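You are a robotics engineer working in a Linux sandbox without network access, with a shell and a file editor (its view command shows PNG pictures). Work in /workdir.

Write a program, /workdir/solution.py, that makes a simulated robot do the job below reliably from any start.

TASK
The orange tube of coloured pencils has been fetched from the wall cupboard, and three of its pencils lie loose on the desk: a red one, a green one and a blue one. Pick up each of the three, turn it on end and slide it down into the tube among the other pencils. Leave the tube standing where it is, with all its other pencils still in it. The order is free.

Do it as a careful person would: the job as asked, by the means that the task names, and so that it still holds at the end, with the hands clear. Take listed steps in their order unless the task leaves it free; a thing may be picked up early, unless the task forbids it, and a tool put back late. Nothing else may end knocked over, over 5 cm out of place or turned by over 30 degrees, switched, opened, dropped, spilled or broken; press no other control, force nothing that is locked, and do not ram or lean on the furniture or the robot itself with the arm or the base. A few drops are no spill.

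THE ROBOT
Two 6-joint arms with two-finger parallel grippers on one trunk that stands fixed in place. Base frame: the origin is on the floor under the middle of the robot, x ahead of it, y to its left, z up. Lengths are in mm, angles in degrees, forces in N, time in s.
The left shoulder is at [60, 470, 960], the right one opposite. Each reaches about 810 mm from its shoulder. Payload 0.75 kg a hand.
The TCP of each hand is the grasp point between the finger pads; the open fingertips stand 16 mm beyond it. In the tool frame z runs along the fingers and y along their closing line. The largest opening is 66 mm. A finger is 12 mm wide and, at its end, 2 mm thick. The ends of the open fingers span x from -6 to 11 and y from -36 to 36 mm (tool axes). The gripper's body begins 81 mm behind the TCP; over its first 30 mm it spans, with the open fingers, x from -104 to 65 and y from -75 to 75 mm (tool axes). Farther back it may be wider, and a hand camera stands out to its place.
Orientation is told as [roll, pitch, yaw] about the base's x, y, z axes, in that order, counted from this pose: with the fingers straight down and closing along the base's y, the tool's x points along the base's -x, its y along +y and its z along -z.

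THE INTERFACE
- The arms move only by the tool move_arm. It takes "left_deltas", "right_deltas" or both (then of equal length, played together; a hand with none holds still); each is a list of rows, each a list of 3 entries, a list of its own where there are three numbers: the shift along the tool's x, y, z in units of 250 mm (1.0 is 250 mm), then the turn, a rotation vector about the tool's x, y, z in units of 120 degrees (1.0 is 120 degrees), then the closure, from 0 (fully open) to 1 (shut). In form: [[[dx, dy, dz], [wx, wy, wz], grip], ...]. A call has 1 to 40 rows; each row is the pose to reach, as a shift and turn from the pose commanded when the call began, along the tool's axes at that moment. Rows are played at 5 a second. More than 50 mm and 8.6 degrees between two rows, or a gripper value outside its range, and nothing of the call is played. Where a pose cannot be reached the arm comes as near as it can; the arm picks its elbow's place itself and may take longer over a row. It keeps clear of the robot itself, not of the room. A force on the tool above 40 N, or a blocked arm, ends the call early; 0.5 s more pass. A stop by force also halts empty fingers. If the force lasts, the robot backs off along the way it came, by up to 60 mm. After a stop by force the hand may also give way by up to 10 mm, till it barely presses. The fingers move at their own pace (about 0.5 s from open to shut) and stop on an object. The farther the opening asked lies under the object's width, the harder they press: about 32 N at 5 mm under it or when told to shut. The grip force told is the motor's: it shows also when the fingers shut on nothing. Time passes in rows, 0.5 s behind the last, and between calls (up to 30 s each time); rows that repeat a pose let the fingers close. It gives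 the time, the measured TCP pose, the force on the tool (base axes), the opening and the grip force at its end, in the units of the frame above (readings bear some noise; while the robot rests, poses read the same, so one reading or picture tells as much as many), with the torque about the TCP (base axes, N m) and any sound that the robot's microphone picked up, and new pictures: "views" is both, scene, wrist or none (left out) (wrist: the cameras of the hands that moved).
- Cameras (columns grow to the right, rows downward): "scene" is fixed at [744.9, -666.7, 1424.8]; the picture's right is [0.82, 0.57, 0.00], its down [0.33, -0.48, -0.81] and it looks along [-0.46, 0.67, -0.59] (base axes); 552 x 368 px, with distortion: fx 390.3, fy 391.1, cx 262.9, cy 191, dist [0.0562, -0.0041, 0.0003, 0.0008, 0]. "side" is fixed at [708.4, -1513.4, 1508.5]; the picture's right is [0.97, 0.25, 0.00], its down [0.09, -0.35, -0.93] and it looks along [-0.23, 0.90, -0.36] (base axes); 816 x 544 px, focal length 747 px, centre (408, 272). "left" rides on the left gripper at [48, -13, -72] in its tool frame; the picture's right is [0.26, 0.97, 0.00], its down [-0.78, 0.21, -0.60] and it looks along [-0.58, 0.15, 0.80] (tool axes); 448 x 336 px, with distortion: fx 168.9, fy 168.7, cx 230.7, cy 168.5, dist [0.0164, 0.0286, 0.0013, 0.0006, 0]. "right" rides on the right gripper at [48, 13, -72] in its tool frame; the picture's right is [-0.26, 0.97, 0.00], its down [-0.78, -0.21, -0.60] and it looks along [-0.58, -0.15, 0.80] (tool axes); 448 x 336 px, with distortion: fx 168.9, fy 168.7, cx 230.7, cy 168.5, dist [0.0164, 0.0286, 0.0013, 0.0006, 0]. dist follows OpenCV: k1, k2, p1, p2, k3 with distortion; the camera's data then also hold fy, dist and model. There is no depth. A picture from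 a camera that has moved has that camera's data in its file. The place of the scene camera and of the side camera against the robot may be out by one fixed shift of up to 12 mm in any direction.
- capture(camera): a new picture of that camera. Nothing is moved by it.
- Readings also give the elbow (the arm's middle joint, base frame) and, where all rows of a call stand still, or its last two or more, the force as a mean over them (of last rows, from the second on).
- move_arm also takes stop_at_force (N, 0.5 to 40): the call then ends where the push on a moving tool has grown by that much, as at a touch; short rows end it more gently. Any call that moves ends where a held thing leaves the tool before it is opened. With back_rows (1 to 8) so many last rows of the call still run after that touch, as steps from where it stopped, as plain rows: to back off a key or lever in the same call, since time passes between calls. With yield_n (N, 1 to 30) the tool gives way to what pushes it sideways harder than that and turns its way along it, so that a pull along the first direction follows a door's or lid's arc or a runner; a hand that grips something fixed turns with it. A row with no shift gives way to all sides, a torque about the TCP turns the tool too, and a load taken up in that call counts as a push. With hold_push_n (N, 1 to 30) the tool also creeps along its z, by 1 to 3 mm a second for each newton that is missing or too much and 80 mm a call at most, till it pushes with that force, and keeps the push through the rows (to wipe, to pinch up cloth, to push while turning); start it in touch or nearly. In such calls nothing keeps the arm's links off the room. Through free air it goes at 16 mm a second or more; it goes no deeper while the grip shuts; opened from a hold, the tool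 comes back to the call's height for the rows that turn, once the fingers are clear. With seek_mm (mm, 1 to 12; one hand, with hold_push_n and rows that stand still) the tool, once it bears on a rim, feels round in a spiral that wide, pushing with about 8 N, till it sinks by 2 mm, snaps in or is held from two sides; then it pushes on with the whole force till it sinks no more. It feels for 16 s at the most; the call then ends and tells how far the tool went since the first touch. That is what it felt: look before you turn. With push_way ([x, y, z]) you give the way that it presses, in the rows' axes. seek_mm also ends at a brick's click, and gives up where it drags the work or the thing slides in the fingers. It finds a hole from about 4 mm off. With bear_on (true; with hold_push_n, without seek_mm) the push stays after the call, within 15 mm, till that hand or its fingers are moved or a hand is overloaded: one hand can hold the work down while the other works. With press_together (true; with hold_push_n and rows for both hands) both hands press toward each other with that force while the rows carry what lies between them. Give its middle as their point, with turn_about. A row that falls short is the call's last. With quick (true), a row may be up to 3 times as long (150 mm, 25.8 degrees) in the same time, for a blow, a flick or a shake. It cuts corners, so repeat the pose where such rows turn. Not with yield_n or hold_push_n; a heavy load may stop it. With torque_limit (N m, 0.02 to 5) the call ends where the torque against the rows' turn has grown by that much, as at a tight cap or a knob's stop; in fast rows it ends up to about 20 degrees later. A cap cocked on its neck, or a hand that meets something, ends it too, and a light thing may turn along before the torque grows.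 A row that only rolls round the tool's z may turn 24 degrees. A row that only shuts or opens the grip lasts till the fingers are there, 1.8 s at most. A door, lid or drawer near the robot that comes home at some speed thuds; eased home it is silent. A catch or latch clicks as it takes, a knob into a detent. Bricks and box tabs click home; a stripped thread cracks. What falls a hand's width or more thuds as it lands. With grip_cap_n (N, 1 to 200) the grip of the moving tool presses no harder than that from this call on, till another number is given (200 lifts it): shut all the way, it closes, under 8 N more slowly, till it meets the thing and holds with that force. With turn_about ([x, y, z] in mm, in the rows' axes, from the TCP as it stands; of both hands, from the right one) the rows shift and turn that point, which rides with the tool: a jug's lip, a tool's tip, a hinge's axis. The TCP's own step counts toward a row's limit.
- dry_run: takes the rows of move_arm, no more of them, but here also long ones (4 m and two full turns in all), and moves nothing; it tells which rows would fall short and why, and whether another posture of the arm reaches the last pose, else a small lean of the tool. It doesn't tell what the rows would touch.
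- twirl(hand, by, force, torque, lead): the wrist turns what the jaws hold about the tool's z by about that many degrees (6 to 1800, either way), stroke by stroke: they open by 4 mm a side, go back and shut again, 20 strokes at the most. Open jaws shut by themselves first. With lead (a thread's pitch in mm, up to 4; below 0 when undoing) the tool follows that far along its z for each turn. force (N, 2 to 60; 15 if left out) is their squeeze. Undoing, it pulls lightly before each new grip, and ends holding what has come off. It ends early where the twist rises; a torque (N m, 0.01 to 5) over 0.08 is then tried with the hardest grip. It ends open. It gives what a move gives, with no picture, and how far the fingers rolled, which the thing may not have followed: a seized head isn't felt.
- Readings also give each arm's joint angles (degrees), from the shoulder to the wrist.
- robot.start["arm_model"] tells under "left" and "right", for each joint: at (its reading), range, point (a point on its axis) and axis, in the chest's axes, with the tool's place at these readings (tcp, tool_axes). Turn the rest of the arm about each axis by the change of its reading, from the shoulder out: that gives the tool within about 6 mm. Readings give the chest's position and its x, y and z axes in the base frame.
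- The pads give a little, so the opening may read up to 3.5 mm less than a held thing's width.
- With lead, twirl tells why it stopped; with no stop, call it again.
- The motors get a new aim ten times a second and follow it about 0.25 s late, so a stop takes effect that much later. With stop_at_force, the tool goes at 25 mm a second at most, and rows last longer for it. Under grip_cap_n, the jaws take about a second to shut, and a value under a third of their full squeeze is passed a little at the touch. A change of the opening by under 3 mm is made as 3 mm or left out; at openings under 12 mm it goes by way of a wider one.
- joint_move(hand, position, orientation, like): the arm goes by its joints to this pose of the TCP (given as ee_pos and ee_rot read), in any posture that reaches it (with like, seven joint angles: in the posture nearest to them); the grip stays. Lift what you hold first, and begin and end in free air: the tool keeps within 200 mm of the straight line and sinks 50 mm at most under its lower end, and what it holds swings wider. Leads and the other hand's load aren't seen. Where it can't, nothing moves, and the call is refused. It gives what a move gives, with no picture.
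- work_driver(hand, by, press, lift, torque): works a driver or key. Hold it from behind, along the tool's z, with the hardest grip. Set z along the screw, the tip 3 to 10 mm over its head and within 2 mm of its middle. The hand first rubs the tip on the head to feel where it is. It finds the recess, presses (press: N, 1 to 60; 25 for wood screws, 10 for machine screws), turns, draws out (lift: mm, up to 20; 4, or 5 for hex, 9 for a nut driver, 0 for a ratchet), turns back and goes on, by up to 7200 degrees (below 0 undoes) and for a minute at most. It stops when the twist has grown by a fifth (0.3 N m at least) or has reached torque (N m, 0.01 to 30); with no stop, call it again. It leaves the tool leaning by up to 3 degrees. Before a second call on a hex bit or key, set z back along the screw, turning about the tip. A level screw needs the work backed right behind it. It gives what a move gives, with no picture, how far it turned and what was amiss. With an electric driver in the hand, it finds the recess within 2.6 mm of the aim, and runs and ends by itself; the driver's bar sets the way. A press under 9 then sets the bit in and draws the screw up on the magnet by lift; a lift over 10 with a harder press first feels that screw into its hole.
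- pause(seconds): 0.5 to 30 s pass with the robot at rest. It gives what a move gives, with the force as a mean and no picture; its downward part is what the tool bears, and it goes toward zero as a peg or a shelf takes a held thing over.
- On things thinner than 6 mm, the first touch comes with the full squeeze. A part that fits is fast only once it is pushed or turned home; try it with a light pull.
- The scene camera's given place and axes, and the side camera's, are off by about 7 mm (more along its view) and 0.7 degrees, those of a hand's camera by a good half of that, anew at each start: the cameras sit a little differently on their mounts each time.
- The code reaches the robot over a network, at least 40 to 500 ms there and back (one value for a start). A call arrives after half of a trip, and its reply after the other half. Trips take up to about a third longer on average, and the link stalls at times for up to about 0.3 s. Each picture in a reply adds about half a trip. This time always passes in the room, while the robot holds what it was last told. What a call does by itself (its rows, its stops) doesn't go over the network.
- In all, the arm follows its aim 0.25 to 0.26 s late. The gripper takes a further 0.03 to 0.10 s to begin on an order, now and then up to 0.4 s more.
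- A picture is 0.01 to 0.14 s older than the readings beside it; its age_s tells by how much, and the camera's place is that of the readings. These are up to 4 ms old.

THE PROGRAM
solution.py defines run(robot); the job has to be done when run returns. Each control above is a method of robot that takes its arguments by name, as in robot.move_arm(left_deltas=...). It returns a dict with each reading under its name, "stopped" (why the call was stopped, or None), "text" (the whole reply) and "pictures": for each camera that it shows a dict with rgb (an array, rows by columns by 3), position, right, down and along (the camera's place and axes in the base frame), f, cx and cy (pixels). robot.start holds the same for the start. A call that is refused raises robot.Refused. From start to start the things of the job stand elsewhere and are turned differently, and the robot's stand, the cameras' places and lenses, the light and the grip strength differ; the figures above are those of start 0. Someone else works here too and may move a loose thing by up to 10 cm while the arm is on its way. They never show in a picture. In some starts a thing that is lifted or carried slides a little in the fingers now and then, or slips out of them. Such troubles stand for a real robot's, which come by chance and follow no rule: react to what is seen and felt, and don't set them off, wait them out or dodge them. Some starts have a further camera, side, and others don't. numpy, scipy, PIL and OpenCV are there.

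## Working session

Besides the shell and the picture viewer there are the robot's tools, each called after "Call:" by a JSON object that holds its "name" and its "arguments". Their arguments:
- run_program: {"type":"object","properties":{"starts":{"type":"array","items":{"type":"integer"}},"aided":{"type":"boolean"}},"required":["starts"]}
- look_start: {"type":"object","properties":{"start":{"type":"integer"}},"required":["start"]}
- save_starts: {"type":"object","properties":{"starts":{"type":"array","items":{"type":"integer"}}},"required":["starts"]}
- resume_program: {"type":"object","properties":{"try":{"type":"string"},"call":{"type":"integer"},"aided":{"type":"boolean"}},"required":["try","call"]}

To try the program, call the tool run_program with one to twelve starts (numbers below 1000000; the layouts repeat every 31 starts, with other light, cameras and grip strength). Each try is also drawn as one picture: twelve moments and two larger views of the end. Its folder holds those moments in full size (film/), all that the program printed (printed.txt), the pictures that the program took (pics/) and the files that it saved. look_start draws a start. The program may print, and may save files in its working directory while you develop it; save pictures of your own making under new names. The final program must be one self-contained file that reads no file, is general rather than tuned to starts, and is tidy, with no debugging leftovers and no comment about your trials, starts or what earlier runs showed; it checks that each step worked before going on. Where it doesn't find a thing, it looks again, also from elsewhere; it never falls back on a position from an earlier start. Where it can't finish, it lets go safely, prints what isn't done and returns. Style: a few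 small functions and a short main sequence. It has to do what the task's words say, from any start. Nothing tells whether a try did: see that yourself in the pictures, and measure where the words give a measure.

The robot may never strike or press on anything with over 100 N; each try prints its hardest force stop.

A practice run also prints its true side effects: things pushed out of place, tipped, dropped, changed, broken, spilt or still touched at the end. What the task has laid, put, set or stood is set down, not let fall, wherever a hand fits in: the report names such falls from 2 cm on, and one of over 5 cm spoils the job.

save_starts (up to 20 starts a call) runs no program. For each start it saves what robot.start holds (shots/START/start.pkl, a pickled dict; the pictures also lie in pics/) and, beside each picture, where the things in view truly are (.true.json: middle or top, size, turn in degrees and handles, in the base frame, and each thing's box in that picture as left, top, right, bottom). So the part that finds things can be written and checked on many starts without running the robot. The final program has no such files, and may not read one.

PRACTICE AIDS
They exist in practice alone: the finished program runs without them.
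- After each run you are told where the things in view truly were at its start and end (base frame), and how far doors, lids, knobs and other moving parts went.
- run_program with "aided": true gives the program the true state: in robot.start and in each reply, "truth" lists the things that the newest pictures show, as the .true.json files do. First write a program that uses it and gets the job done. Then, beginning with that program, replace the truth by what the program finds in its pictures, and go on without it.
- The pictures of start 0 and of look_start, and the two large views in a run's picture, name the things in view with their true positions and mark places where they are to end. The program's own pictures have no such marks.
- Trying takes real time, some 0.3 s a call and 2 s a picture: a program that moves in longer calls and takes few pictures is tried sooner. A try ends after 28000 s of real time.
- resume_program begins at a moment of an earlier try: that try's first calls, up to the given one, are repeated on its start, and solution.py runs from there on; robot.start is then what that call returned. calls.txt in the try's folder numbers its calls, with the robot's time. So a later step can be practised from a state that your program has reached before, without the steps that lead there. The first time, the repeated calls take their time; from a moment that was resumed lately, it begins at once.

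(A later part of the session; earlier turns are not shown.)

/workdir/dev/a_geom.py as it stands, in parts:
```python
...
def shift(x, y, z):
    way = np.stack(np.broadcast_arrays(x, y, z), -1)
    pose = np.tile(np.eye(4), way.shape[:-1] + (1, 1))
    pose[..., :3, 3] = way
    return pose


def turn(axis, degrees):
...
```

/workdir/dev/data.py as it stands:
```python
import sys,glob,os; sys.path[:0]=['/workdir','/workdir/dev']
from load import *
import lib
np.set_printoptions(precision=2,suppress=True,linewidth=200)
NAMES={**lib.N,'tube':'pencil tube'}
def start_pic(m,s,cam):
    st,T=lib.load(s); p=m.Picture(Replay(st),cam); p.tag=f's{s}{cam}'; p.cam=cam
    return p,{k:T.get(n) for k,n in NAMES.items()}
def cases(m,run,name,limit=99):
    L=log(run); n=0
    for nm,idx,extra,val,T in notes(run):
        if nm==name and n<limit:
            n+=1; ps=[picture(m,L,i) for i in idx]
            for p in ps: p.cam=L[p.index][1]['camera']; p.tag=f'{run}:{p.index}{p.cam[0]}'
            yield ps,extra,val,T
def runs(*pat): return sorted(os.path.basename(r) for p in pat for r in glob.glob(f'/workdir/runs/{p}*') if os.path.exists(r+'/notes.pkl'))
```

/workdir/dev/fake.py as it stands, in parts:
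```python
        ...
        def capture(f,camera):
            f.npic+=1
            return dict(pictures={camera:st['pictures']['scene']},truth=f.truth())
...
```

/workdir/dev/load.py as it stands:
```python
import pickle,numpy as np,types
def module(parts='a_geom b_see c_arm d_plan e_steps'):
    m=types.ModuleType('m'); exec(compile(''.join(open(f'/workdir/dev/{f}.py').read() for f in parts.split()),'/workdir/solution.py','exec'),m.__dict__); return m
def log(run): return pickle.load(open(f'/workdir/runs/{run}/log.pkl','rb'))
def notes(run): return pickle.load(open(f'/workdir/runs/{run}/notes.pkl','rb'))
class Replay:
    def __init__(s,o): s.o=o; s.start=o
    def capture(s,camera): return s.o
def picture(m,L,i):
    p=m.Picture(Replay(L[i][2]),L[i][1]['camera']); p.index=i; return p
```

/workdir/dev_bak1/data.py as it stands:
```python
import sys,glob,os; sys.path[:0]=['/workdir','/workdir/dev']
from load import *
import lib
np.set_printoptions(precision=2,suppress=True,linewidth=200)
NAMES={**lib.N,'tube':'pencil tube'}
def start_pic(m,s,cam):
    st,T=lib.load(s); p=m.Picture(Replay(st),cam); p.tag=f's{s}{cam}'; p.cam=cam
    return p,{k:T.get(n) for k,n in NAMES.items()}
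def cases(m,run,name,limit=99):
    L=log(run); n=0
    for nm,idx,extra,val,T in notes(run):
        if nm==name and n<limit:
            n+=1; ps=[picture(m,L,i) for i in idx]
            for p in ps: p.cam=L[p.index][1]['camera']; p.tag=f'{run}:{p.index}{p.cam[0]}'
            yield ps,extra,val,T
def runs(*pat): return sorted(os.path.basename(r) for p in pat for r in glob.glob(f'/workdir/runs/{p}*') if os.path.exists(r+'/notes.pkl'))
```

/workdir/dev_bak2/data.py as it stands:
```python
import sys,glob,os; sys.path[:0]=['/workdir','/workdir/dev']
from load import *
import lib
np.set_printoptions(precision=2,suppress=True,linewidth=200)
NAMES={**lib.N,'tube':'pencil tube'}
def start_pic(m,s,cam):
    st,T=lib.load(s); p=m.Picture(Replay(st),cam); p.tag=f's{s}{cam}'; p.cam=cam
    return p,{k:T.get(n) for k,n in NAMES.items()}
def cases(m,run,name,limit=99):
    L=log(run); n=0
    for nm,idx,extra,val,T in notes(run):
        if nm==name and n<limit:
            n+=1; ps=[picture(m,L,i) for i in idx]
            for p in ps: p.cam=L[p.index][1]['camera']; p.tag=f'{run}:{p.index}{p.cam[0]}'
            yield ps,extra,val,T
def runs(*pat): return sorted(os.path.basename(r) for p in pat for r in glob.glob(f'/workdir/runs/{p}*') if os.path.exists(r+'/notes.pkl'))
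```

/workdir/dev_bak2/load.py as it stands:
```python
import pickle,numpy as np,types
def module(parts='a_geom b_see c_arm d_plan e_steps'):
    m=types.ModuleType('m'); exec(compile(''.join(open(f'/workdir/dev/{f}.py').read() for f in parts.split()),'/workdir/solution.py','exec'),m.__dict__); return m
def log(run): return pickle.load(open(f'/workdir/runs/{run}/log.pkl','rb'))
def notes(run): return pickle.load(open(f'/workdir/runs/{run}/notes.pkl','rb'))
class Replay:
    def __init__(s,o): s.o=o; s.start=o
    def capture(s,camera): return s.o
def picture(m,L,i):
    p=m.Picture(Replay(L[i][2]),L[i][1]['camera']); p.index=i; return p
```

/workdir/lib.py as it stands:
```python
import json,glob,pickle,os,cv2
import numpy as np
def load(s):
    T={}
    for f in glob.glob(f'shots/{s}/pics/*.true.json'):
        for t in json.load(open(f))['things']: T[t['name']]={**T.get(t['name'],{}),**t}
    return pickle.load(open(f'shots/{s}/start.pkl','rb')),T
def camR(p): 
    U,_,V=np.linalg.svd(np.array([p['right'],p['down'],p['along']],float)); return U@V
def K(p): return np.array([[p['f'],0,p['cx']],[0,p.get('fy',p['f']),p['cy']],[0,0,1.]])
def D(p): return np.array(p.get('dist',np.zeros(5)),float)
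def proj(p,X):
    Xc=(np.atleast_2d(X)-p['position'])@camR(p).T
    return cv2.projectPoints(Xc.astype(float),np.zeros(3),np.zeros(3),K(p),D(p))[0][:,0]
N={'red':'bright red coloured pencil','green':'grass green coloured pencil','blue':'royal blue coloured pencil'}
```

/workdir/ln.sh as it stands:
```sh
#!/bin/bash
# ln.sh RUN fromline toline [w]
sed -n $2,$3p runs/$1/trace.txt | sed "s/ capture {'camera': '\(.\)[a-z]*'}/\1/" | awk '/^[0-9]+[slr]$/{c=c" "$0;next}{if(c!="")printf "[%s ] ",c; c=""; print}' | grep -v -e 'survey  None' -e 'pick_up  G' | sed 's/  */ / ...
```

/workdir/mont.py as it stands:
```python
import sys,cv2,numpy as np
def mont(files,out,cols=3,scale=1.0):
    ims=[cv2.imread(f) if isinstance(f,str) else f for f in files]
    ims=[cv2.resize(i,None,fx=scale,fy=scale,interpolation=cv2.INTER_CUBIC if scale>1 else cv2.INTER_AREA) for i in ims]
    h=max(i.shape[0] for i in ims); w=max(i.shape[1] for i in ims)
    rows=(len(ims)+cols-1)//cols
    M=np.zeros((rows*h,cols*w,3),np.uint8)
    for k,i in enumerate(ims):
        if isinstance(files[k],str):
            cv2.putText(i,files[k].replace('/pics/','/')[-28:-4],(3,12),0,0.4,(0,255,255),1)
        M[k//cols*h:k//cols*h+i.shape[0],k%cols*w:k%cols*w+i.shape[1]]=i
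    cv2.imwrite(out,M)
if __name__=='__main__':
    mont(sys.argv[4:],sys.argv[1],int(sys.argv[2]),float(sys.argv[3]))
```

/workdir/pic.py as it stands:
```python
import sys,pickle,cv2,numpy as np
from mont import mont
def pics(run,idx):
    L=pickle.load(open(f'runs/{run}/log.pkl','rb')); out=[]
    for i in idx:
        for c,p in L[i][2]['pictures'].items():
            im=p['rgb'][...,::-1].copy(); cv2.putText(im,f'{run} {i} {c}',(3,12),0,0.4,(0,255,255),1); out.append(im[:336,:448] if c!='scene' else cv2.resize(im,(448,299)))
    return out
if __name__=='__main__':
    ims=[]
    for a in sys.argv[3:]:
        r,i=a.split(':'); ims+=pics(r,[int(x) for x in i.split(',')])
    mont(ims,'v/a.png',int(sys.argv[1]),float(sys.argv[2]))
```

```bash
cd /workdir && sed -n 234,238p runs/015_start99/trace.txt | cut -c1-30 | tr '\n' ' '; i=$(sed -n 234,240p runs/015_start99/trace.txt | grep capture | cut -d' ' -f1 | tr '\n' ',' | sed 's/,$//'); python pic.py 3 1.0 015_start99:88,90,$i 015_start118:175; ./ln.sh 015_start99 98 134 150 | grep -e locate -e ' w [56]\.' -e viewp;  ./ln.sh 015_start118 258 293 150 | grep -e ' w [56]\.'; grep -B3 "blue pencil is not where" runs/015_start99/trace.txt | cut -c1-120
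```

```text
155 t 303.1 r 18 rows  [302.4, 156 capture {'camera': 'scene' 157 capture {'camera': 'left'} 158 capture {'camera': 'right'     locate_tube tube True [440 [ 70s 71l 72r ] locate_tube tube True [433.3 -15.1] [3.4,4.5,3.7] TRUE [454,-5,833] 0
[ 74r 75s ] locate_tube tube True [433.3 -15.1] [2.1,3.4] TRUE [454,-5,833] 0
83 t 150.9 r 2 [388.5,-191,764.7] [0.4,0.1,-86.8] F [-7.8,-7.4,6.9] w 6.5 err [1.9 0.9 7.9] 0.5deg q [ 40 45 90 0 45 127]
84 t 153.2 r 7 [384.6,-194.4,952.7] [-1.6,-1.3,-86.5] F [0.3,2.1,-7.7] w 5.4 err [ -0.2 -1.2 -12.8] 2.1deg q [ 40 28 77 0 77 127]
 choose_viewpoints (<[ 452.2 103.2 1028.5] hd 177> <[ 250.3 -29. 1029.2] hd 85>)
85 t 157.1 r 15 [431.2,-29.4,1158.7] [11.4,89.3,-84.8] F [-11.3,-7.2,-1.5] w 5.4 err [-0.8 -2.3 1.7] 0.7deg q [ 35 26 78 101 50 72]
86 t 160.4 r 12 [431.6,-26.7,1117.9] [96,89.5,0] F [-0.5,-0.3,4.8] w 5.4 err [-0.4 0.4 5.9] 0.5deg q [ 35 29 82 108 52 62]
170 t 275.5 l 2 [350.4,-40.4,767.1] [0.1,-20.7,-60.6] F [-5.7,11.4,5] w 6.3 err [ 1. -1. 8.3] 0.5deg q [-60 60 63 0 37 0]
171 t 277.6 l 7 [347.2,-36.5,943.7] [0.1,-18.2,-60.7] F [1.7,-1.8,-8.1] w 5.5 err [ -0.6 2.6 -21.1] 1.8deg q [-60 47 50 0 65 0]
172 t 282.9 l 23 [503.4,46,1167.6] [-1.2,70.4,100.3] F [-14.9,8.5,-5.9] w 5.5 err [-3.4 3.5 6.5] 0.8deg q [ -31 34 52 -61 53 -111]
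173 t 286.4 l 14 [504.4,44.5,1127.3] [-1.2,70.8,100.3] F [0.2,-1,5.8] w 5.5 err [-2.4 2. 11.2] 1.1deg q [ -31 34 59 -68 49 -102]
181 t 304.0 l 7 [505.9,48.6,1167.2] [0.5,70.9,102.7] F [-18,10.2,-8.1] w 5.5 err [-0.9 6.1 6.1] 0.9deg q [ -30 34 52 -62 52 -111]
182 t 307.5 l 14 [503.7,44.6,1128.2] [-0.6,70.9,101] F [0.7,-0.6,6.4] w 5.5 err [-3.1 2.1 12.1] 1.0deg q [ -31 34 59 -68 49 -102]
187 t 322.5 l 15 [503.5,69.8,1071.6] [2,33.7,106] F [19.8,-14.5,8.4] w 5.5 err [ 2. -0.4 -9.3] 1.2deg q [ -35 45 33 -23 77 -140]
229 capture {'camera': 'scene'}
    locate_tube tube False [438.7   7.6] [1.4, 1.8] cpu 0.21 TRUE [454.0, -5.0, 833.0] 0
    find_pencil blue None   cpu 0.03 TRUE [456.0, 0.0, 841.0] 171
    pick_up SETBACK the blue pencil is not where it was
```

View /workdir/v/a.png

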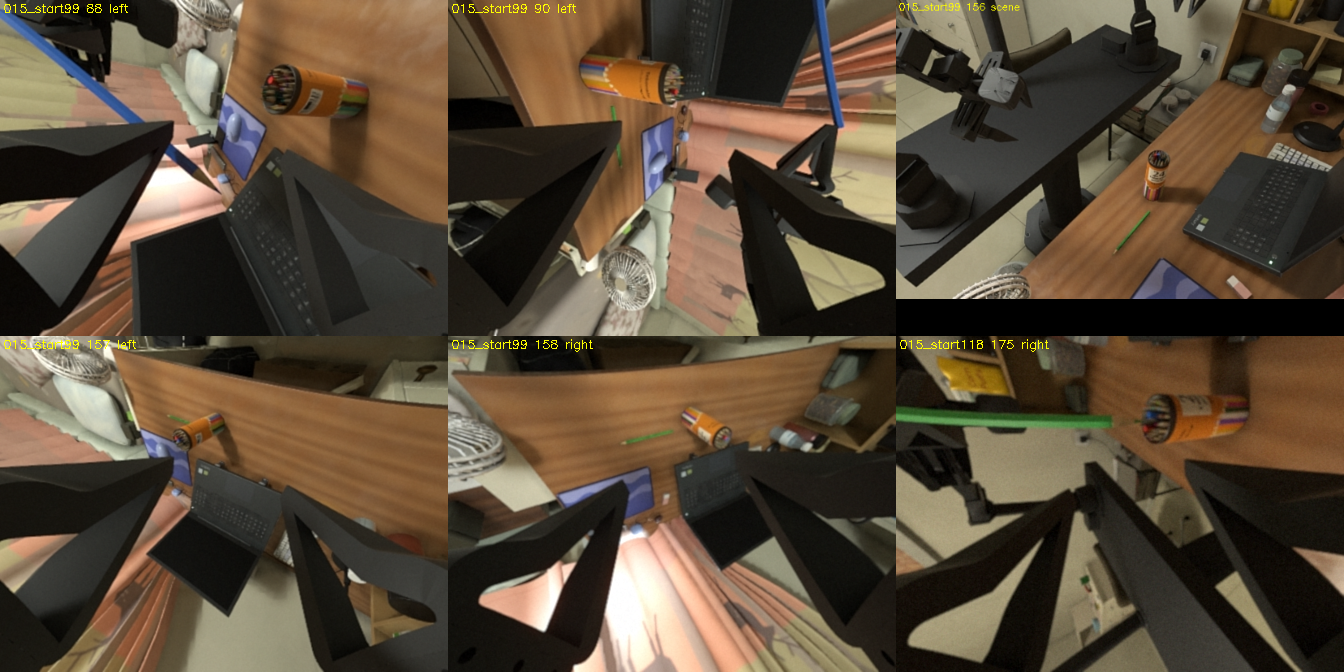

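```bash
cd /workdir && cat > dev/t_droop.py <<'E'
from data import *
m=module()
for r in runs(*sys.argv[1:]):
    L=log(r); s=''; last={}; n=0
    for i,(nm,k,o) in enumerate(L):
        if nm!='move_arm': continue
        for h in ('left','right'):
            if not 2<o[h+'_width']<9: last.pop(h,None); continue
            ro,pi,ya=o[h+'_ee_rot']; P=m.shift(*o[h+'_ee_pos'])@m.turn('z',ya)@m.turn('y',pi)@m.turn('x',ro)@m.turn('y',180)@m.inv(m.PINCH)
            for t in o.get('truth',[]):
                if t['name'] in lib.N.values():
                    v=(m.inv(P)@np.r_[t['centre'],1])[:3]
                    if np.linalg.norm(v)<95:
                        if h not in last: n+=1
                        elif np.linalg.norm(v-last[h][1])>9: s+=f' #{last[h][0]}-{i} {last[h][1].astype(int)}>{v.astype(int)}'
                        last[h]=(i,v)
    if s: print(r,n,' '.join(s.split())[:230])
E
python dev/t_droop.py 012 013 014 015
cat > solution.py <<'E'
import pickle
def run(robot):
    pickle.dump([('start',{},robot.start)]+[('capture',{'camera':c},robot.capture(camera=c)) for c in ('left','right','scene')],open('log.pkl','wb'))
E
```

```text
012_start23 4 #70-71 [-72 4 13]>[-77 -2 20] #123-124 [-68 2 1]>[-75 -3 6]
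012_start8 3 #16-17 [-58 7 45]>[-48 0 46] #21-23 [-49 -1 47]>[-38 -7 37] #23-24 [-38 -7 37]>[-51 3 48] #31-33 [-50 -1 47]>[-40 -6 38] #33-34 [-40 -6 38]>[-53 2 48] #41-43 [-50 -2 48]>[-41 -8 38] #43-44 [-41 -8 38]>[-53 2 49] #60-62 [-53 -1 49]
013_start30 5 #14-15 [-64 7 37]>[-64 -3 45] #99-100 [-62 4 -1]>[-57 -3 -1]
013_start4 8 #90-91 [-43 2 45]>[-28 0 58] #93-94 [-33 8 55]>[-44 9 44]
013_start8 7 #38-39 [-70 5 24]>[-63 -3 24] #110-111 [-80 0 26]>[-67 -2 28] #189-190 [-80 0 26]>[-66 -2 28]
013_start9 4 #60-61 [-63 -4 -2]>[-57 12 -11] #128-129 [-61 -3 -1]>[-54 11 -11]
014_start100 4 #14-15 [-73 2 0]>[-72 -11 11] #118-119 [-74 0 0]>[-72 -12 11]
014_start104 3 #55-56 [-58 -6 1]>[-62 1 -4] #96-97 [-58 -6 2]>[-61 1 -2]
014_start111 4 #59-60 [-59 -8 0]>[-60 5 -10] #133-134 [-58 -9 0]>[-58 4 -9]
014_start112 5 #16-17 [-60 -5 31]>[-72 0 31] #58-59 [-57 -5 26]>[-54 -1 17] #78-79 [-66 -4 0]>[-76 1 8]
014_start118 4 #13-14 [-64 1 12]>[-51 1 47] #14-15 [-51 1 47]>[-42 -3 51] #144-145 [-56 0 0]>[-58 8 -7]
014_start121 5 #16-17 [-52 -7 42]>[-62 0 39] #82-83 [-64 -4 38]>[-67 1 47]
014_start94 4 #16-17 [-70 0 11]>[-53 -6 9]
014_start99 8 #15-16 [-67 14 10]>[-72 6 7] #16-17 [-72 6 7]>[-54 -11 11] #37-40 [-62 -10 12]>[-67 9 29] #61-62 [-60 8 15]>[-48 -12 0] #116-117 [-66 -1 0]>[-63 15 -10] #140-143 [-68 17 -10]>[-69 -1 1] #164-165 [-65 -2 1]>[-64 16 -10] #188-191 [-
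015_start111 3 #305-306 [-60 0 23]>[-52 -6 22] #367-368 [-56 -9 0]>[-59 5 -10]
015_start118 7 #90-91 [-55 0 -1]>[-56 7 -7] #170-171 [-52 3 21]>[-30 0 52] #194-195 [-30 2 56]>[-46 3 40] #195-196 [-46 3 40]>[-52 2 30]
015_start137 7 #63-64 [-65 1 0]>[-52 -15 -1]
015_start141 4 #58-59 [-75 0 0]>[-70 -8 6] #132-133 [-71 0 0]>[-67 -7 6]
015_start144 5 #106-107 [-59 1 0]>[-65 -5 2] #170-171 [-57 1 0]>[-64 -4 2]
015_start146 3 #57-58 [-62 -4 12]>[-51 3 4] #98-99 [-63 -1 0]>[-49 5 -7]
015_start153 4 #15-16 [-70 1 11]>[-59 -5 13]
015_start99 6 #17-18 [-69 6 7]>[-52 -13 11] #83-84 [-65 -1 -1]>[-28 0 75] #84-85 [-28 0 75]>[-24 23 64] #100-103 [-26 24 64]>[-33 -2 72] #103-104 [-33 -2 72]>[-71 -2 23] #104-105 [-71 -2 23]>[-74 -1 10] #126-127 [-61 -3 13]>[-56 12 0] #194-195 
```

Call:
{"name": "resume_program", "arguments": {"try": "014_start118", "call": 14}}

```text
start 118: the program ran to its end; ended at 20 s after 3 calls; force stops 0; side effects: pencil is still touched; picture: runs/016_start118/film.png
truly, at the start (base frame, mm): bright red coloured pencil middle [435.0, 265.0, 753.0], turned 90.0 degrees; pencil tube middle [502.0, 45.0, 833.0], turned 84.0 degrees; grass green coloured pencil middle [485.0, -104.0, 753.0], turned 90.0 degrees; royal blue coloured pencil middle [405.0, -235.0, 753.0], turned 90.0 degrees; lilac coloured pencil middle [494.0, 54.0, 841.0], turned 130.0 degrees; navy blue coloured pencil middle [503.0, 57.0, 839.0], turned 85.0 degrees; lemon yellow coloured pencil middle [508.0, 65.0, 839.0], turned 73.0 degrees; mint coloured pencil middle [514.0, 44.0, 841.0], turned -5.0 degrees; fan rotor middle [374.0, -472.0, 838.0], turned to -0.0 degrees (shut 0.0, open 360.0); desk fan middle [377.0, -472.0, 809.0], turned -90.0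 degrees
truly, at the end (base frame, mm): bright red coloured pencil middle [425.0, 271.0, 903.0], turned 143.0 degrees; pencil tube middle [502.0, 45.0, 833.0], turned 84.0 degrees; grass green coloured pencil middle [485.0, -104.0, 753.0], turned 90.0 degrees; royal blue coloured pencil middle [405.0, -235.0, 753.0], turned 90.0 degrees; lid middle [616.0, 555.0, 923.0], turned -90.0 degrees; navy blue coloured pencil middle [503.0, 57.0, 839.0], turned 85.0 degrees; water bottle middle [616.0, 555.0, 839.0], turned -90.0 degrees; enter key middle [692.0, 432.0, 774.0], slid to -0.0 (shut 0.0, open 3.0); laptop middle [711.0, 158.0, 821.0], turned -90.0 degrees; lid middle [618.0, 645.0, 920.0], turned -90.0 degrees; laptop stand middle [705.0, 158.0, 797.0], turned -90.0 degrees; fan rotor middle [374.0, -472.0, 838.0], turned to -0.0 degrees (shut 0.0, open 360.0); flask middle [618.0, 645.0, 841.0], turned -90.0 degrees; desk fan middle [377.0, -472.0, 809.0], turned -90.0 degrees; lamp head middle [710.0, 496.0, 1206.0], turned to 0.0 degrees (shut 0.0, open 60.0); glue bottle middle [370.0, 735.0, 1108.0], turned 0.0 degrees
truly, parts that move: fan rotor turns from 0 (shut) to 360 (open) degrees: -0 at the start, -0 to -0 on the way, -0 at the end; enter key slides from 0 (shut) to 3 (open) mm: -0 at the start, -0 to -0 on the way, -0 at the end; lamp head turns from 0 (shut) to 60 (open) degrees: 0 at the start, 0 to 0 on the way, 0 at the end; desk drawer slides from 0 (shut) to 320 (open) mm: 0 at the start, 0 to 0 on the way, 0 at the end
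```

Call:
{"name": "resume_program", "arguments": {"try": "015_start99", "call": 84}}

```text
start 99: the program ran to its end; ended at 155 s after 3 calls; force stops 0; side effects: pencil is still touched; picture: runs/017_start99/film.png
truly, at the start (base frame, mm): bright red coloured pencil middle [435.0, 215.0, 753.0], turned 90.0 degrees; pencil tube middle [454.0, -5.0, 833.0], turned 42.0 degrees; grass green coloured pencil middle [485.0, -154.0, 753.0], turned 90.0 degrees; royal blue coloured pencil middle [405.0, -285.0, 753.0], turned 90.0 degrees; peach coloured pencil middle [446.0, 4.0, 840.0], turned 132.0 degrees; lilac coloured pencil middle [455.0, 7.0, 841.0], turned 87.0 degrees; teal coloured pencil middle [459.0, 15.0, 840.0], turned 76.0 degrees; navy blue coloured pencil middle [463.0, 3.0, 839.0], turned 42.0 degrees; mint coloured pencil middle [462.0, -14.0, 841.0], turned -48.0 degrees; dark green coloured pencil middle [466.0, -6.0, 840.0], turned -3.0 degrees; sky blue coloured pencil middle [457.0, -26.0, 841.0], turned -81.0 degrees; lemon yellow coloured pencil middle [472.0, 6.0, 839.0], turned 31.0 degrees; beige coloured pencil middle [471.0, -18.0, 841.0], turned -36.0 degrees
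truly, at the end (base frame, mm): bright red coloured pencil middle [457.0, -5.0, 840.0], turned -26.0 degrees; pencil tube middle [454.0, -5.0, 833.0], turned 42.0 degrees; grass green coloured pencil middle [485.0, -154.0, 753.0], turned 90.0 degrees; royal blue coloured pencil middle [385.0, -225.0, 867.0], turned 3.0 degrees; peach coloured pencil middle [446.0, 4.0, 840.0], turned 133.0 degrees; lilac coloured pencil middle [451.0, 9.0, 841.0], turned 87.0 degrees; navy blue coloured pencil middle [458.0, 7.0, 839.0], turned 43.0 degrees; teal coloured pencil middle [459.0, 16.0, 840.0], turned 76.0 degrees; fan rotor middle [374.0, -522.0, 838.0], turned to -0.0 degrees (shut 0.0, open 360.0); computer mouse middle [665.0, -300.0, 771.0], turned -76.0 degrees; desk fan middle [377.0, -522.0, 809.0], turned -90.0 degrees; left mouse button middle [686.0, -282.0, 783.0], slid to -0.0 (shut 0.0, open 1.0); mouse mat middle [695.0, -302.0, 751.0], turned -90.0 degrees; glue bottle middle [370.0, 685.0, 1108.0], turned 0.0 degrees; snack pouch middle [458.0, 687.0, 1128.0], turned 0.0 degrees; lamp head middle [710.0, 446.0, 1206.0], turned to 0.0 degrees (shut 0.0, open 60.0)
truly, parts that move: lamp head turns from 0 (shut) to 60 (open) degrees: 0 at the start, 0 to 0 on the way, 0 at the end; fan rotor turns from 0 (shut) to 360 (open) degrees: -0 at the start, -0 to -0 on the way, -0 at the end; enter key slides from 0 (shut) to 3 (open) mm: -0 at the start, -0 to -0 on the way, -0 at the end; laptop lid turns from 0 (shut) to 114 (open) degrees: 114 at the start, 114 to 114 on the way, 114 at the end; left mouse button slides from 0 (shut) to 1 (open) mm: -0 at the start, -0 to -0 on the way, -0 at the end; laptop power button slides from 0 (shut) to 2 (open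) mm: -0 at the start, -0 to -0 on the way, -0 at the end
```

Call:
{"name": "resume_program", "arguments": {"try": "014_start103", "call": 14}}

```text
start 103: the program ran to its end; ended at 26 s after 3 calls; force stops 0; side effects: pencil is still touched; picture: runs/018_start103/film.png
truly, at the start (base frame, mm): bright red coloured pencil middle [435.0, 215.0, 753.0], turned 90.0 degrees; pencil tube middle [408.0, 39.0, 833.0], turned -179.0 degrees; grass green coloured pencil middle [485.0, -154.0, 753.0], turned 90.0 degrees; royal blue coloured pencil middle [405.0, -285.0, 753.0], turned 90.0 degrees; beige coloured pencil middle [403.0, 60.0, 841.0], turned 103.0 degrees; dark green coloured pencil middle [399.0, 47.0, 840.0], turned 137.0 degrees; mint coloured pencil middle [408.0, 51.0, 841.0], turned 92.0 degrees; lilac coloured pencil middle [400.0, 30.0, 841.0], turned -133.0 degrees; sky blue coloured pencil middle [419.0, 57.0, 841.0], turned 58.0 degrees; dark purple coloured pencil middle [404.0, 18.0, 840.0], turned -100.0 degrees; ochre coloured pencil middle [417.0, 31.0, 841.0], turned -43.0 degrees; magenta coloured pencil middle [420.0, 39.0, 840.0], turned 2.0 degrees; dark brown coloured pencil middle [420.0, 22.0, 841.0], turned -55.0 degrees; white coloured pencil middle [429.0, 44.0, 840.0], turned 13.0 degrees; grey coloured pencil middle [429.0, 35.0, 841.0], turned -10.0 degrees; fan rotor middle [374.0, -522.0, 838.0], turned to -0.0 degrees (shut 0.0, open 360.0)
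truly, at the end (base frame, mm): bright red coloured pencil middle [424.0, 215.0, 940.0], turned 162.0 degrees; pencil tube middle [408.0, 39.0, 833.0], turned -179.0 degrees; grass green coloured pencil middle [485.0, -154.0, 753.0], turned 90.0 degrees; royal blue coloured pencil middle [405.0, -285.0, 753.0], turned 90.0 degrees; mint coloured pencil middle [408.0, 51.0, 841.0], turned 92.0 degrees; dark green coloured pencil middle [399.0, 47.0, 840.0], turned 137.0 degrees; lid middle [616.0, 505.0, 923.0], turned -90.0 degrees; water bottle middle [616.0, 505.0, 839.0], turned -90.0 degrees; enter key middle [692.0, 382.0, 774.0], slid to -0.0 (shut 0.0, open 3.0); laptop middle [711.0, 108.0, 821.0], turned -90.0 degrees; lid middle [618.0, 595.0, 920.0], turned -90.0 degrees; laptop stand middle [705.0, 108.0, 797.0], turned -90.0 degrees; flask middle [618.0, 595.0, 841.0], turned -90.0 degrees; fan rotor middle [374.0, -522.0, 838.0], turned to -0.0 degrees (shut 0.0, open 360.0); desk fan middle [377.0, -522.0, 809.0], turned -90.0 degrees; lamp head middle [710.0, 446.0, 1206.0], turned to 0.0 degrees (shut 0.0, open 60.0)
truly, parts that move: fan rotor turns from 0 (shut) to 360 (open) degrees: -0 at the start, -0 to -0 on the way, -0 at the end; enter key slides from 0 (shut) to 3 (open) mm: -0 at the start, -0 to -0 on the way, -0 at the end; lamp head turns from 0 (shut) to 60 (open) degrees: 0 at the start, 0 to 0 on the way, 0 at the end
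```

```bash
cd /workdir && ls && wc -l dev/[a-e]_*.py && cat mk.sh && python pic.py 3 1.0 016_start118:1,2,3 017_start99:2,1,3 018_start103:1,2,3
```

```text
__pycache__
base_exp.py
dev
dev_bak1
dev_bak2
fk.sh
lay.py
lib.py
ln.sh
mh.sh
mk.sh
mont.py
pic.py
pics
runs
seg.sh
shots
solution.py
start0
summ.py
t1.py
t2.py
t3.py
tr.sh
v
   86 dev/a_geom.py
  262 dev/b_see.py
  138 dev/c_arm.py
  171 dev/d_plan.py
  220 dev/e_steps.py
  877 total
#!/bin/bash
# mk.sh [truth|log|final]
cd /workdir/dev; f="a_geom.py b_see.py c_arm.py d_plan.py e_steps.py"
case $1 in truth) f="$f shim_truth.py shim_log.py";; log) f="$f shim_log.py";; esac
cat $f > ../solution.py; python -m py_compile ../solution.py; wc -l ../solution.py
```

```bash
cd /workdir && cat dev/a_geom.py dev/b_see.py
```

```text
"""Slides the red, green and blue pencils from the desk into the orange tube.

One hand takes a pencil by its blunt end and turns it upright over the tube, point down, so that
it parts the other pencils; the camera of the other hand watches from two sides and guides it in.
Lengths are in mm, angles in degrees, poses are 4 x 4 matrices in the base frame.
"""
from collections import namedtuple

import cv2
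import numpy as np
from numpy.linalg import inv, norm
from scipy import ndimage
from scipy.spatial.distance import cdist
from scipy.spatial.transform import Rotation

DESK = 750.0                                # height of the desk top
LYING = DESK + 3.5                          # height of a lying pencil's axis
RIM, TUBE_RADIUS = DESK + 166.0, 29.0
LENGTH, CONE = 175.0, 21.0                  # a pencil and its sharpened part
AREA = (230.0, 700.0), (-560.0, 560.0)      # the part of the room that is searched, x and y
STAND_FRONT, STAND_TOP = 195.0, 850.0       # the robot's own stand
COLOURS = "red", "green", "blue"
TOO_RISKY = 8.0
rng = np.random.default_rng(0)

Grasp = namedtuple("Grasp", "cost arm colour by_point lean tries")
Seen = namedtuple("Seen", "views point up")  # a held pencil, counted from the tube's mouth


class Room:
    """What has been seen of the desk."""

    def __init__(self):
        self.tube = None                    # x and y
        self.pencils = {}                   # the pose of each lying pencil by colour, x to its point
        self.inserted = set()               # the colours that have gone into the tube
        self.bare = self.clear = None       # see map_desk


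class Setback(Exception):
    """A step did not work; the job goes on from a fresh look at the desk."""


# ---------------------------------------------------------------- geometry

def shift(x, y, z):
    way = np.stack(np.broadcast_arrays(x, y, z), -1)
    pose = np.tile(np.eye(4), way.shape[:-1] + (1, 1))
    pose[..., :3, 3] = way
    return pose


def turn(axis, degrees):
    i, j = {"x": (1, 2), "y": (2, 0), "z": (0, 1)}[axis]
    angle = np.radians(degrees)
    pose = np.tile(np.eye(4), np.shape(angle) + (1, 1))
    pose[..., i, i] = pose[..., j, j] = np.cos(angle)
    pose[..., j, i], pose[..., i, j] = np.sin(angle), -np.sin(angle)
    return pose


def pointing(x, y, z, heading, pitch=0.0):
    """A frame whose z points down at pitch 0, and level along the heading at pitch 90."""
    return shift(x, y, z) @ turn("z", heading) @ turn("x", 180) @ turn("y", pitch)


def place(poses, points):
    return np.asarray(points) @ poses[..., :3, :3].swapaxes(-1, -2) + poses[..., None, :3, 3]


def combinations(*choices):
    return [values.ravel() for values in np.meshgrid(*choices, indexing="ij")]


def unit(vector):
    return vector / norm(vector)


def angle(y, x):
    return np.degrees(np.arctan2(y, x))


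def rotation_vector(poses):
    return Rotation.from_matrix(poses[..., :3, :3]).as_rotvec(degrees=True)


# ---------------------------------------------------------------- seeing

FINGERS = np.array([[(0, 112), (182, 110), (186, 142), (88, 336), (0, 336)],   # in the left picture
                    [(276, 136), (448, 220), (448, 336), (316, 336), (274, 165)]])
CELL = 5.0


class Picture:
    """A picture that is read at points of the room. It holds logarithms of red, green and blue,
    whose differences hardly depend on the light. What is hidden reads as NaN."""

    def __init__(self, robot, camera):
        self.camera = camera
        self.data = data = robot.capture(camera=camera)["pictures"][camera]
        self.position = np.array(data["position"], float)
        self.axes = Rotation.from_matrix([data["right"], data["down"], data["along"]]).as_matrix()
        self.tones = np.log(cv2.GaussianBlur(np.float32(data["rgb"]), (0, 0), 0.6) + 6)
        if camera != "scene":
            for finger in FINGERS:
                self.hide(finger if camera == "left" else [448, 0] + finger * [-1, 1])

    def hide(self, pixels):
        hidden = np.zeros(self.tones.shape[:2], np.uint8)
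        cv2.fillConvexPoly(hidden, cv2.convexHull(np.int32(np.clip(pixels, -9999, 9999))), 1)
        self.tones[hidden > 0] = np.nan

    def hide_tube(self, tube):
        """Pencils are printed on the tube."""
        heading, z = combinations(np.radians(np.arange(0, 360, 30)), np.linspace(DESK, RIM, 6))
        points = np.c_[tube + (TUBE_RADIUS + 8) * np.c_[np.cos(heading), np.sin(heading)], z]
        points = points[(points - self.position) @ self.axes[2] > 20]
        if len(points):
            self.hide(self.pixels(points))

    def pixels(self, points):
        x, y, depth = np.moveaxis((points - self.position) @ self.axes.T, -1, 0)
        x, y = x / np.maximum(depth, 1), y / np.maximum(depth, 1)
        k1, k2 = self.data.get("dist", (0, 0))[:2]
        stretch = self.data["f"] * np.polyval([k2, k1, 1], np.minimum(x * x + y * y, 3))
        return np.stack([self.data["cx"] + x * stretch, self.data["cy"] + y * stretch], -1)

    def read(self, points):
        """The tones at a table of points."""
        return cv2.remap(self.tones, np.float32(self.pixels(points)), None, cv2.INTER_LINEAR,
                         borderValue=(np.nan,) * 3)


def tint(tones, colour):
    """How much the tones show of a colour."""
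    r, g, b = np.moveaxis(tones, -1, 0)
    if colour == "orange":
        return np.minimum(g - b, 2.5 * (r - g))
    if colour == "red":
        return np.maximum(r - g - 0.6 * np.abs(g - b), 0.2)
    return np.maximum(g - np.maximum(r, b) if colour == "green" else b - np.maximum(r, g), -0.05)


def ramp(values, low, high):
    return np.clip((values - low) / (high - low), 0, 1)


def table(xs, ys, z=0.0):
    return np.stack(np.broadcast_arrays(np.asarray(xs, float)[:, None], ys, z), -1)


def map_desk(pictures):
    """Maps of how far each place lies inside the bare desk, and inside the space that is clear for
    a hand, which takes in the gap between the robot and the desk."""
    points = table(np.arange(*AREA[0], CELL), np.arange(*AREA[1], CELL), DESK)
    marks = np.array([p.read(points) @ [[1, 1], [-1, 0], [0, 0]] for p in pictures])   # redness, brightness
    woods = (marks > np.nanpercentile(marks, 85, (1, 2), keepdims=True) - [0.17, 0.8]).all(-1)
    distances = np.where(np.isnan(marks[..., 0]), np.inf, [norm(points - p.position, axis=-1) for p in pictures])
    wood = np.choose(distances.argmin(0), woods)
    wood = ndimage.grey_opening(ndimage.median_filter(np.uint8(wood), 9), 9) > 0
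    clear = np.logical_or.accumulate(wood[::-1])[::-1]
    return [CELL * (ndimage.distance_transform_edt(inside) - ndimage.distance_transform_edt(~inside))
            for inside in (wood, clear)]


def read_map(desk_map, points):
    cells = (points[..., :2] - [AREA[0][0], AREA[1][0]]) / CELL
    return ndimage.map_coordinates(desk_map, np.moveaxis(cells, -1, 0), order=1, mode="nearest")


def facing(picture, x, y, z):
    """An upright frame whose x points toward the camera."""
    return shift(x, y, z) @ turn("z", angle(picture.position[1] - y, picture.position[0] - x))


def tube_likeness(picture, frames):
    """How well the tube fits with its mouth at each frame: between two edges, a dark collar, then
    orange, perhaps with a label, then stripes of many colours."""
    front, sides = np.linspace(-64, 64, 7), np.array([-86, 86])

    def tones(depths, headings=front, radius=TUBE_RADIUS):
        heading, depth = combinations(np.radians(headings), depths)
        return picture.read(place(frames, np.c_[radius * np.cos(heading), radius * np.sin(heading), -depth]))

    def orange(*depths):
        return tint(tones(depths), "orange")

    inside, outside = (tones(np.linspace(3, 155, 14), sides, TUBE_RADIUS + step) for step in (-2, 2))
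    stripes = tones([120, 150], front - 10) - tones([120, 150], front + 10)
    clues = [2.0 * ramp(norm(inside - outside, axis=-1), 0, 0.7),
             1.2 * ramp((tones([12, 14]) - tones([8, 5]))[..., 0], 0, 0.9),
             2.0 * ramp(orange(15, 76), 0.7, 1.1), 0.5 * ramp(orange(32, 54), 0.7, 1.1),
             1.2 * ramp(orange(76) - orange(120), 0, 0.8), 1.2 * ramp(stripes.std(-1), 0, 0.35)]
    unlikely = ((frames[:, 2, 3] - RIM) / 80) ** 2 + (frames[:, 2, 1] / 0.3) ** 2
    return sum(np.nan_to_num(clue).mean(-1) for clue in clues) - unlikely


def find_tube(picture):
    """The frame of the tube's mouth as this picture has it (z along the tube), and a likeness
    that is above 0 if it is the tube."""
    frames = facing(picture, *combinations(np.arange(*AREA[0], CELL), np.arange(*AREA[1], CELL), RIM))
    band = tint(picture.read(place(frames, [(25, -15, -76), (25, 15, -76), (29, 0, -15)])), "orange")
    frames = frames[np.argsort(np.nansum(band, 1))[-2000:]]
    likeness = tube_likeness(picture, frames)
    for spread in 1.0, 0.7, 0.5, 0.3, 0.2, 0.1:
        frames = np.repeat(frames[np.argsort(likeness)[-12:]], 30, 0)
        depth, y, z, roll = spread * rng.normal(0, [0.04, 2, 2, 2.5], (len(frames), 4)).T
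        ray = frames[:, :3, 3] - picture.position
        frames = shift(*depth * ray.T) @ frames @ shift(0, y, z) @ turn("x", roll)
        likeness = tube_likeness(picture, frames)
    picture.likeness = likeness.max(); picture.best = frames[likeness.argmax()]
    return frames[likeness.argmax()], likeness.max() - 3.0


def locate_tube(pictures, room):
    """Hides the tube in the pictures and tells whether any of them shows it. Its known place is
    kept unless they contradict it; the hands' cameras may point some degrees wrong."""
    sightings = []
    for picture in pictures:
        mouth, likeness = find_tube(picture)
        tube = room.tube
        if likeness > 0:
            ray = mouth[:3, 3] - picture.position
            tube = (mouth[:3, 3] + ray * (RIM - mouth[2, 3]) * ray[2] / (ray[2] ** 2 + 0.1 * ray @ ray))[:2]
            sightings.append((*tube, likeness, 15 if picture.camera == "scene" else 0.1 * norm(ray)))
        if tube is not None:
            picture.hide_tube(tube)
    if sightings:
        tubes, likeness, errors = np.hsplit(np.array(sightings), [2, 3])
        weights = (norm(tubes - tubes[likeness.argmax()], axis=1) < 130) / errors[:, 0] ** 2
        tube = np.average(tubes, 0, weights)
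        if room.tube is None or norm(tube - room.tube) > 1.7 / np.sqrt(weights.sum()):
            room.tube = tube
    return bool(sightings)


def trace_pencil(picture, colour, frame):
    """Follows a stripe of paint along the frame's x. Gives how much is painted, the frame set on
    the stripe, and for each end its x and how like a sharpened point it looks (NaN if hidden)."""
    along, across = np.arange(-220.0, 221), np.arange(-15.0, 16)
    for _ in range(3):
        tones = picture.read(place(frame, table(along, across)))
        paint = tint(tones, colour)
        ridge = np.maximum(paint[:, 9:-9] - np.fmax(paint[:, :-18], paint[:, 18:]), 0)
        total = np.cumsum(np.nan_to_num(ramp(ridge[:, 3:-3].max(1), 0.04, 0.24) - 0.5, nan=-0.1))
        last = np.argmax(total - np.minimum.accumulate(total))
        first = np.argmin(total[:last + 1])
        if last - first < 30 or first < 14 or last > len(along) - 15:
            return 0.0, frame, []
        weight = np.nan_to_num(ridge[first:last]) ** 2 + 1e-9
        slope, offset = np.polyfit(along[first:last], weight @ across[9:-9] / weight.sum(1), 1,
                                   w=ramp(weight.max(1), 0, 0.05))
        frame = frame @ shift(0, offset, 0) @ turn("z", angle(slope, 1))
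    ends = []
    for index, way in (first, -1), (last, 1):
        past = tones[index + way * np.arange(3, 11), :, 1:]
        paler = past[:, 13:18] - past[:, [7, 8, 22, 23]].max(1, keepdims=True)
        ends.append((along[index], paler.min(2).max(1).mean()))
    return 2 * (total[last] - total[first]) - 3 * max(last - first - 200, 0), frame, ends


def find_stripes(picture, colour, plane, xs, ys):
    """Traces the likeliest stripes of a colour in a part of a plane."""
    points = table(np.arange(*xs, 2), np.arange(*ys, 2))
    paint = np.nan_to_num(tint(picture.read(place(plane, points)), colour), nan=tint(np.zeros(3), colour))
    thin = cv2.morphologyEx(paint, cv2.MORPH_TOPHAT, np.ones((9, 9), np.uint8)) > 0.12
    lines = cv2.HoughLinesP(np.uint8(thin), 1, np.pi / 120, 18, minLineLength=20, maxLineGap=3)
    ends = [] if lines is None else [(points[b, a], points[d, c]) for a, b, c, d in lines[:, 0]]
    ends.sort(key=lambda pair: -norm(pair[1] - pair[0]))
    stripes = [trace_pencil(picture, colour, plane @ shift(*(a + b) / 2) @ turn("z", angle(*(b - a)[1::-1])))
               for a, b in ends[:16]]
    return [stripe for stripe in stripes if stripe[0] > 55]


def find_pencil(pictures, colour, near=None):
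    """The pose of a lying pencil, x toward its point, or None. The end that is nearer to the
    camera tells its place."""
    found = []
    for picture in pictures:
        for length, frame, ends in find_stripes(picture, colour, shift(0, 0, LYING), *AREA):
            (back, front), sharp = np.transpose(ends)
            sharper = np.diff(np.nan_to_num(np.clip(sharp, -0.1, 0.4), nan=0.1))[0]
            distance = norm(place(frame, table([back, front], [0.0])[:, 0]) - picture.position, axis=1)
            painted = LENGTH - CONE
            middle = [back + painted / 2, front - painted / 2][np.argmin(distance + 1000 * np.isnan(sharp))]
            pose = frame @ pointing(middle, 0, 0, 0 if sharper > 0 else 180) @ shift(CONE / 2, 0, 0)
            score = min(length, painted) + 100 * abs(sharper)
            if near is not None:
                score -= 0.5 * norm(pose[:3, 3] - near[:3, 3])
            found.append((score, pose, length, sharp, picture))
    score, pose, *picture.info = max(found, key=lambda entry: entry[0], default=(0, None))
    picture.score = score
    return pose if score > (110 if near is None else 70) else None


def centre_on_tube(picture):
    """From now on the picture's points count from the middle of the tube's mouth, which cancels
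    the error in the camera's pose."""
    mouth, likeness = find_tube(picture)
    if likeness < 0:
        raise Setback("the tube is not where it was")
    level = shift(*-mouth[:3, 3]) @ facing(picture, *mouth[:3, 3]) @ inv(mouth)
    picture.position, picture.axes = place(level, [picture.position])[0], picture.axes @ level[:3, :3].T
    return picture


def sight_held(view, colour):
    """The way from the camera to the point of a pencil held over the tube, and the normal of the
    plane in which that pencil is seen."""
    plane = facing(view, 0, 0, 0) @ turn("y", -90)
    stripes = [stripe for stripe in find_stripes(view, colour, plane, (0, 220), (-130, 130))
               if abs(stripe[1][2, 0]) > 0.7]
    if not stripes:
        raise Setback(f"the {colour} pencil is not seen over the tube")
    _, frame, ends = max(stripes, key=lambda stripe: stripe[0] - abs((inv(plane) @ stripe[1])[1, 3]) / 2)
    low, high = sorted(place(frame, [(x, 0, 0) for x, _ in ends]), key=lambda end: end[2])
    ray = low - CONE * unit(high - low) - view.position
    return ray, unit(np.cross(ray, high - low))


def measure_held(views, colour, expected_height):
    """The held pencil's point and upward direction, from two views centred on the tube."""
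    cameras = np.array([view.position for view in views])
    rays, normals = map(np.array, zip(*(sight_held(view, colour) for view in views)))
    points = [cameras[i] + rays[i] * ((cameras[j] - cameras[i]) @ normals[j]) / (rays[i] @ normals[j])
              for i, j in ((0, 1), (1, 0))]
    up = np.cross(*normals)
    height = np.median([points[0][2], points[1][2], expected_height])
    return points[0] + up * (height - points[0][2]) / up[2], unit(up * up[2])


def find_gap(views, colours, tried):
    """A spot in the tube's mouth that is away from the flat tops of the pencils of these colours,
    and from the spots tried before."""
    spots = table(np.arange(-24, 25, 1.5), np.arange(-24, 25, 1.5)).reshape(-1, 3)
    spots = spots[norm(spots, axis=1) < 24]
    crowding = (norm(spots, axis=1) / 17) ** 8 + norm(spots, axis=1) / 500
    for colour in colours:
        stubs = spots[:, None] + table([0], [0], np.arange(4, 13))
        paint = [np.nan_to_num(tint(view.read(stubs), colour) - tint(np.zeros(3), colour)).mean(1) for view in views]
        chance = np.exp(6 * sum(shown / max(shown.max(), 0.1) for shown in paint))
        views[0].tops = getattr(views[0], "tops", []) + [spots[chance.argmax()]]
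        crowding += np.exp(-(cdist(spots, spots) / 9) ** 2) @ chance / chance.sum()
    for spot in tried:
        crowding += np.exp(-(norm(spots - spot, axis=1) / 9) ** 2)
    return spots[crowding.argmin()]
```

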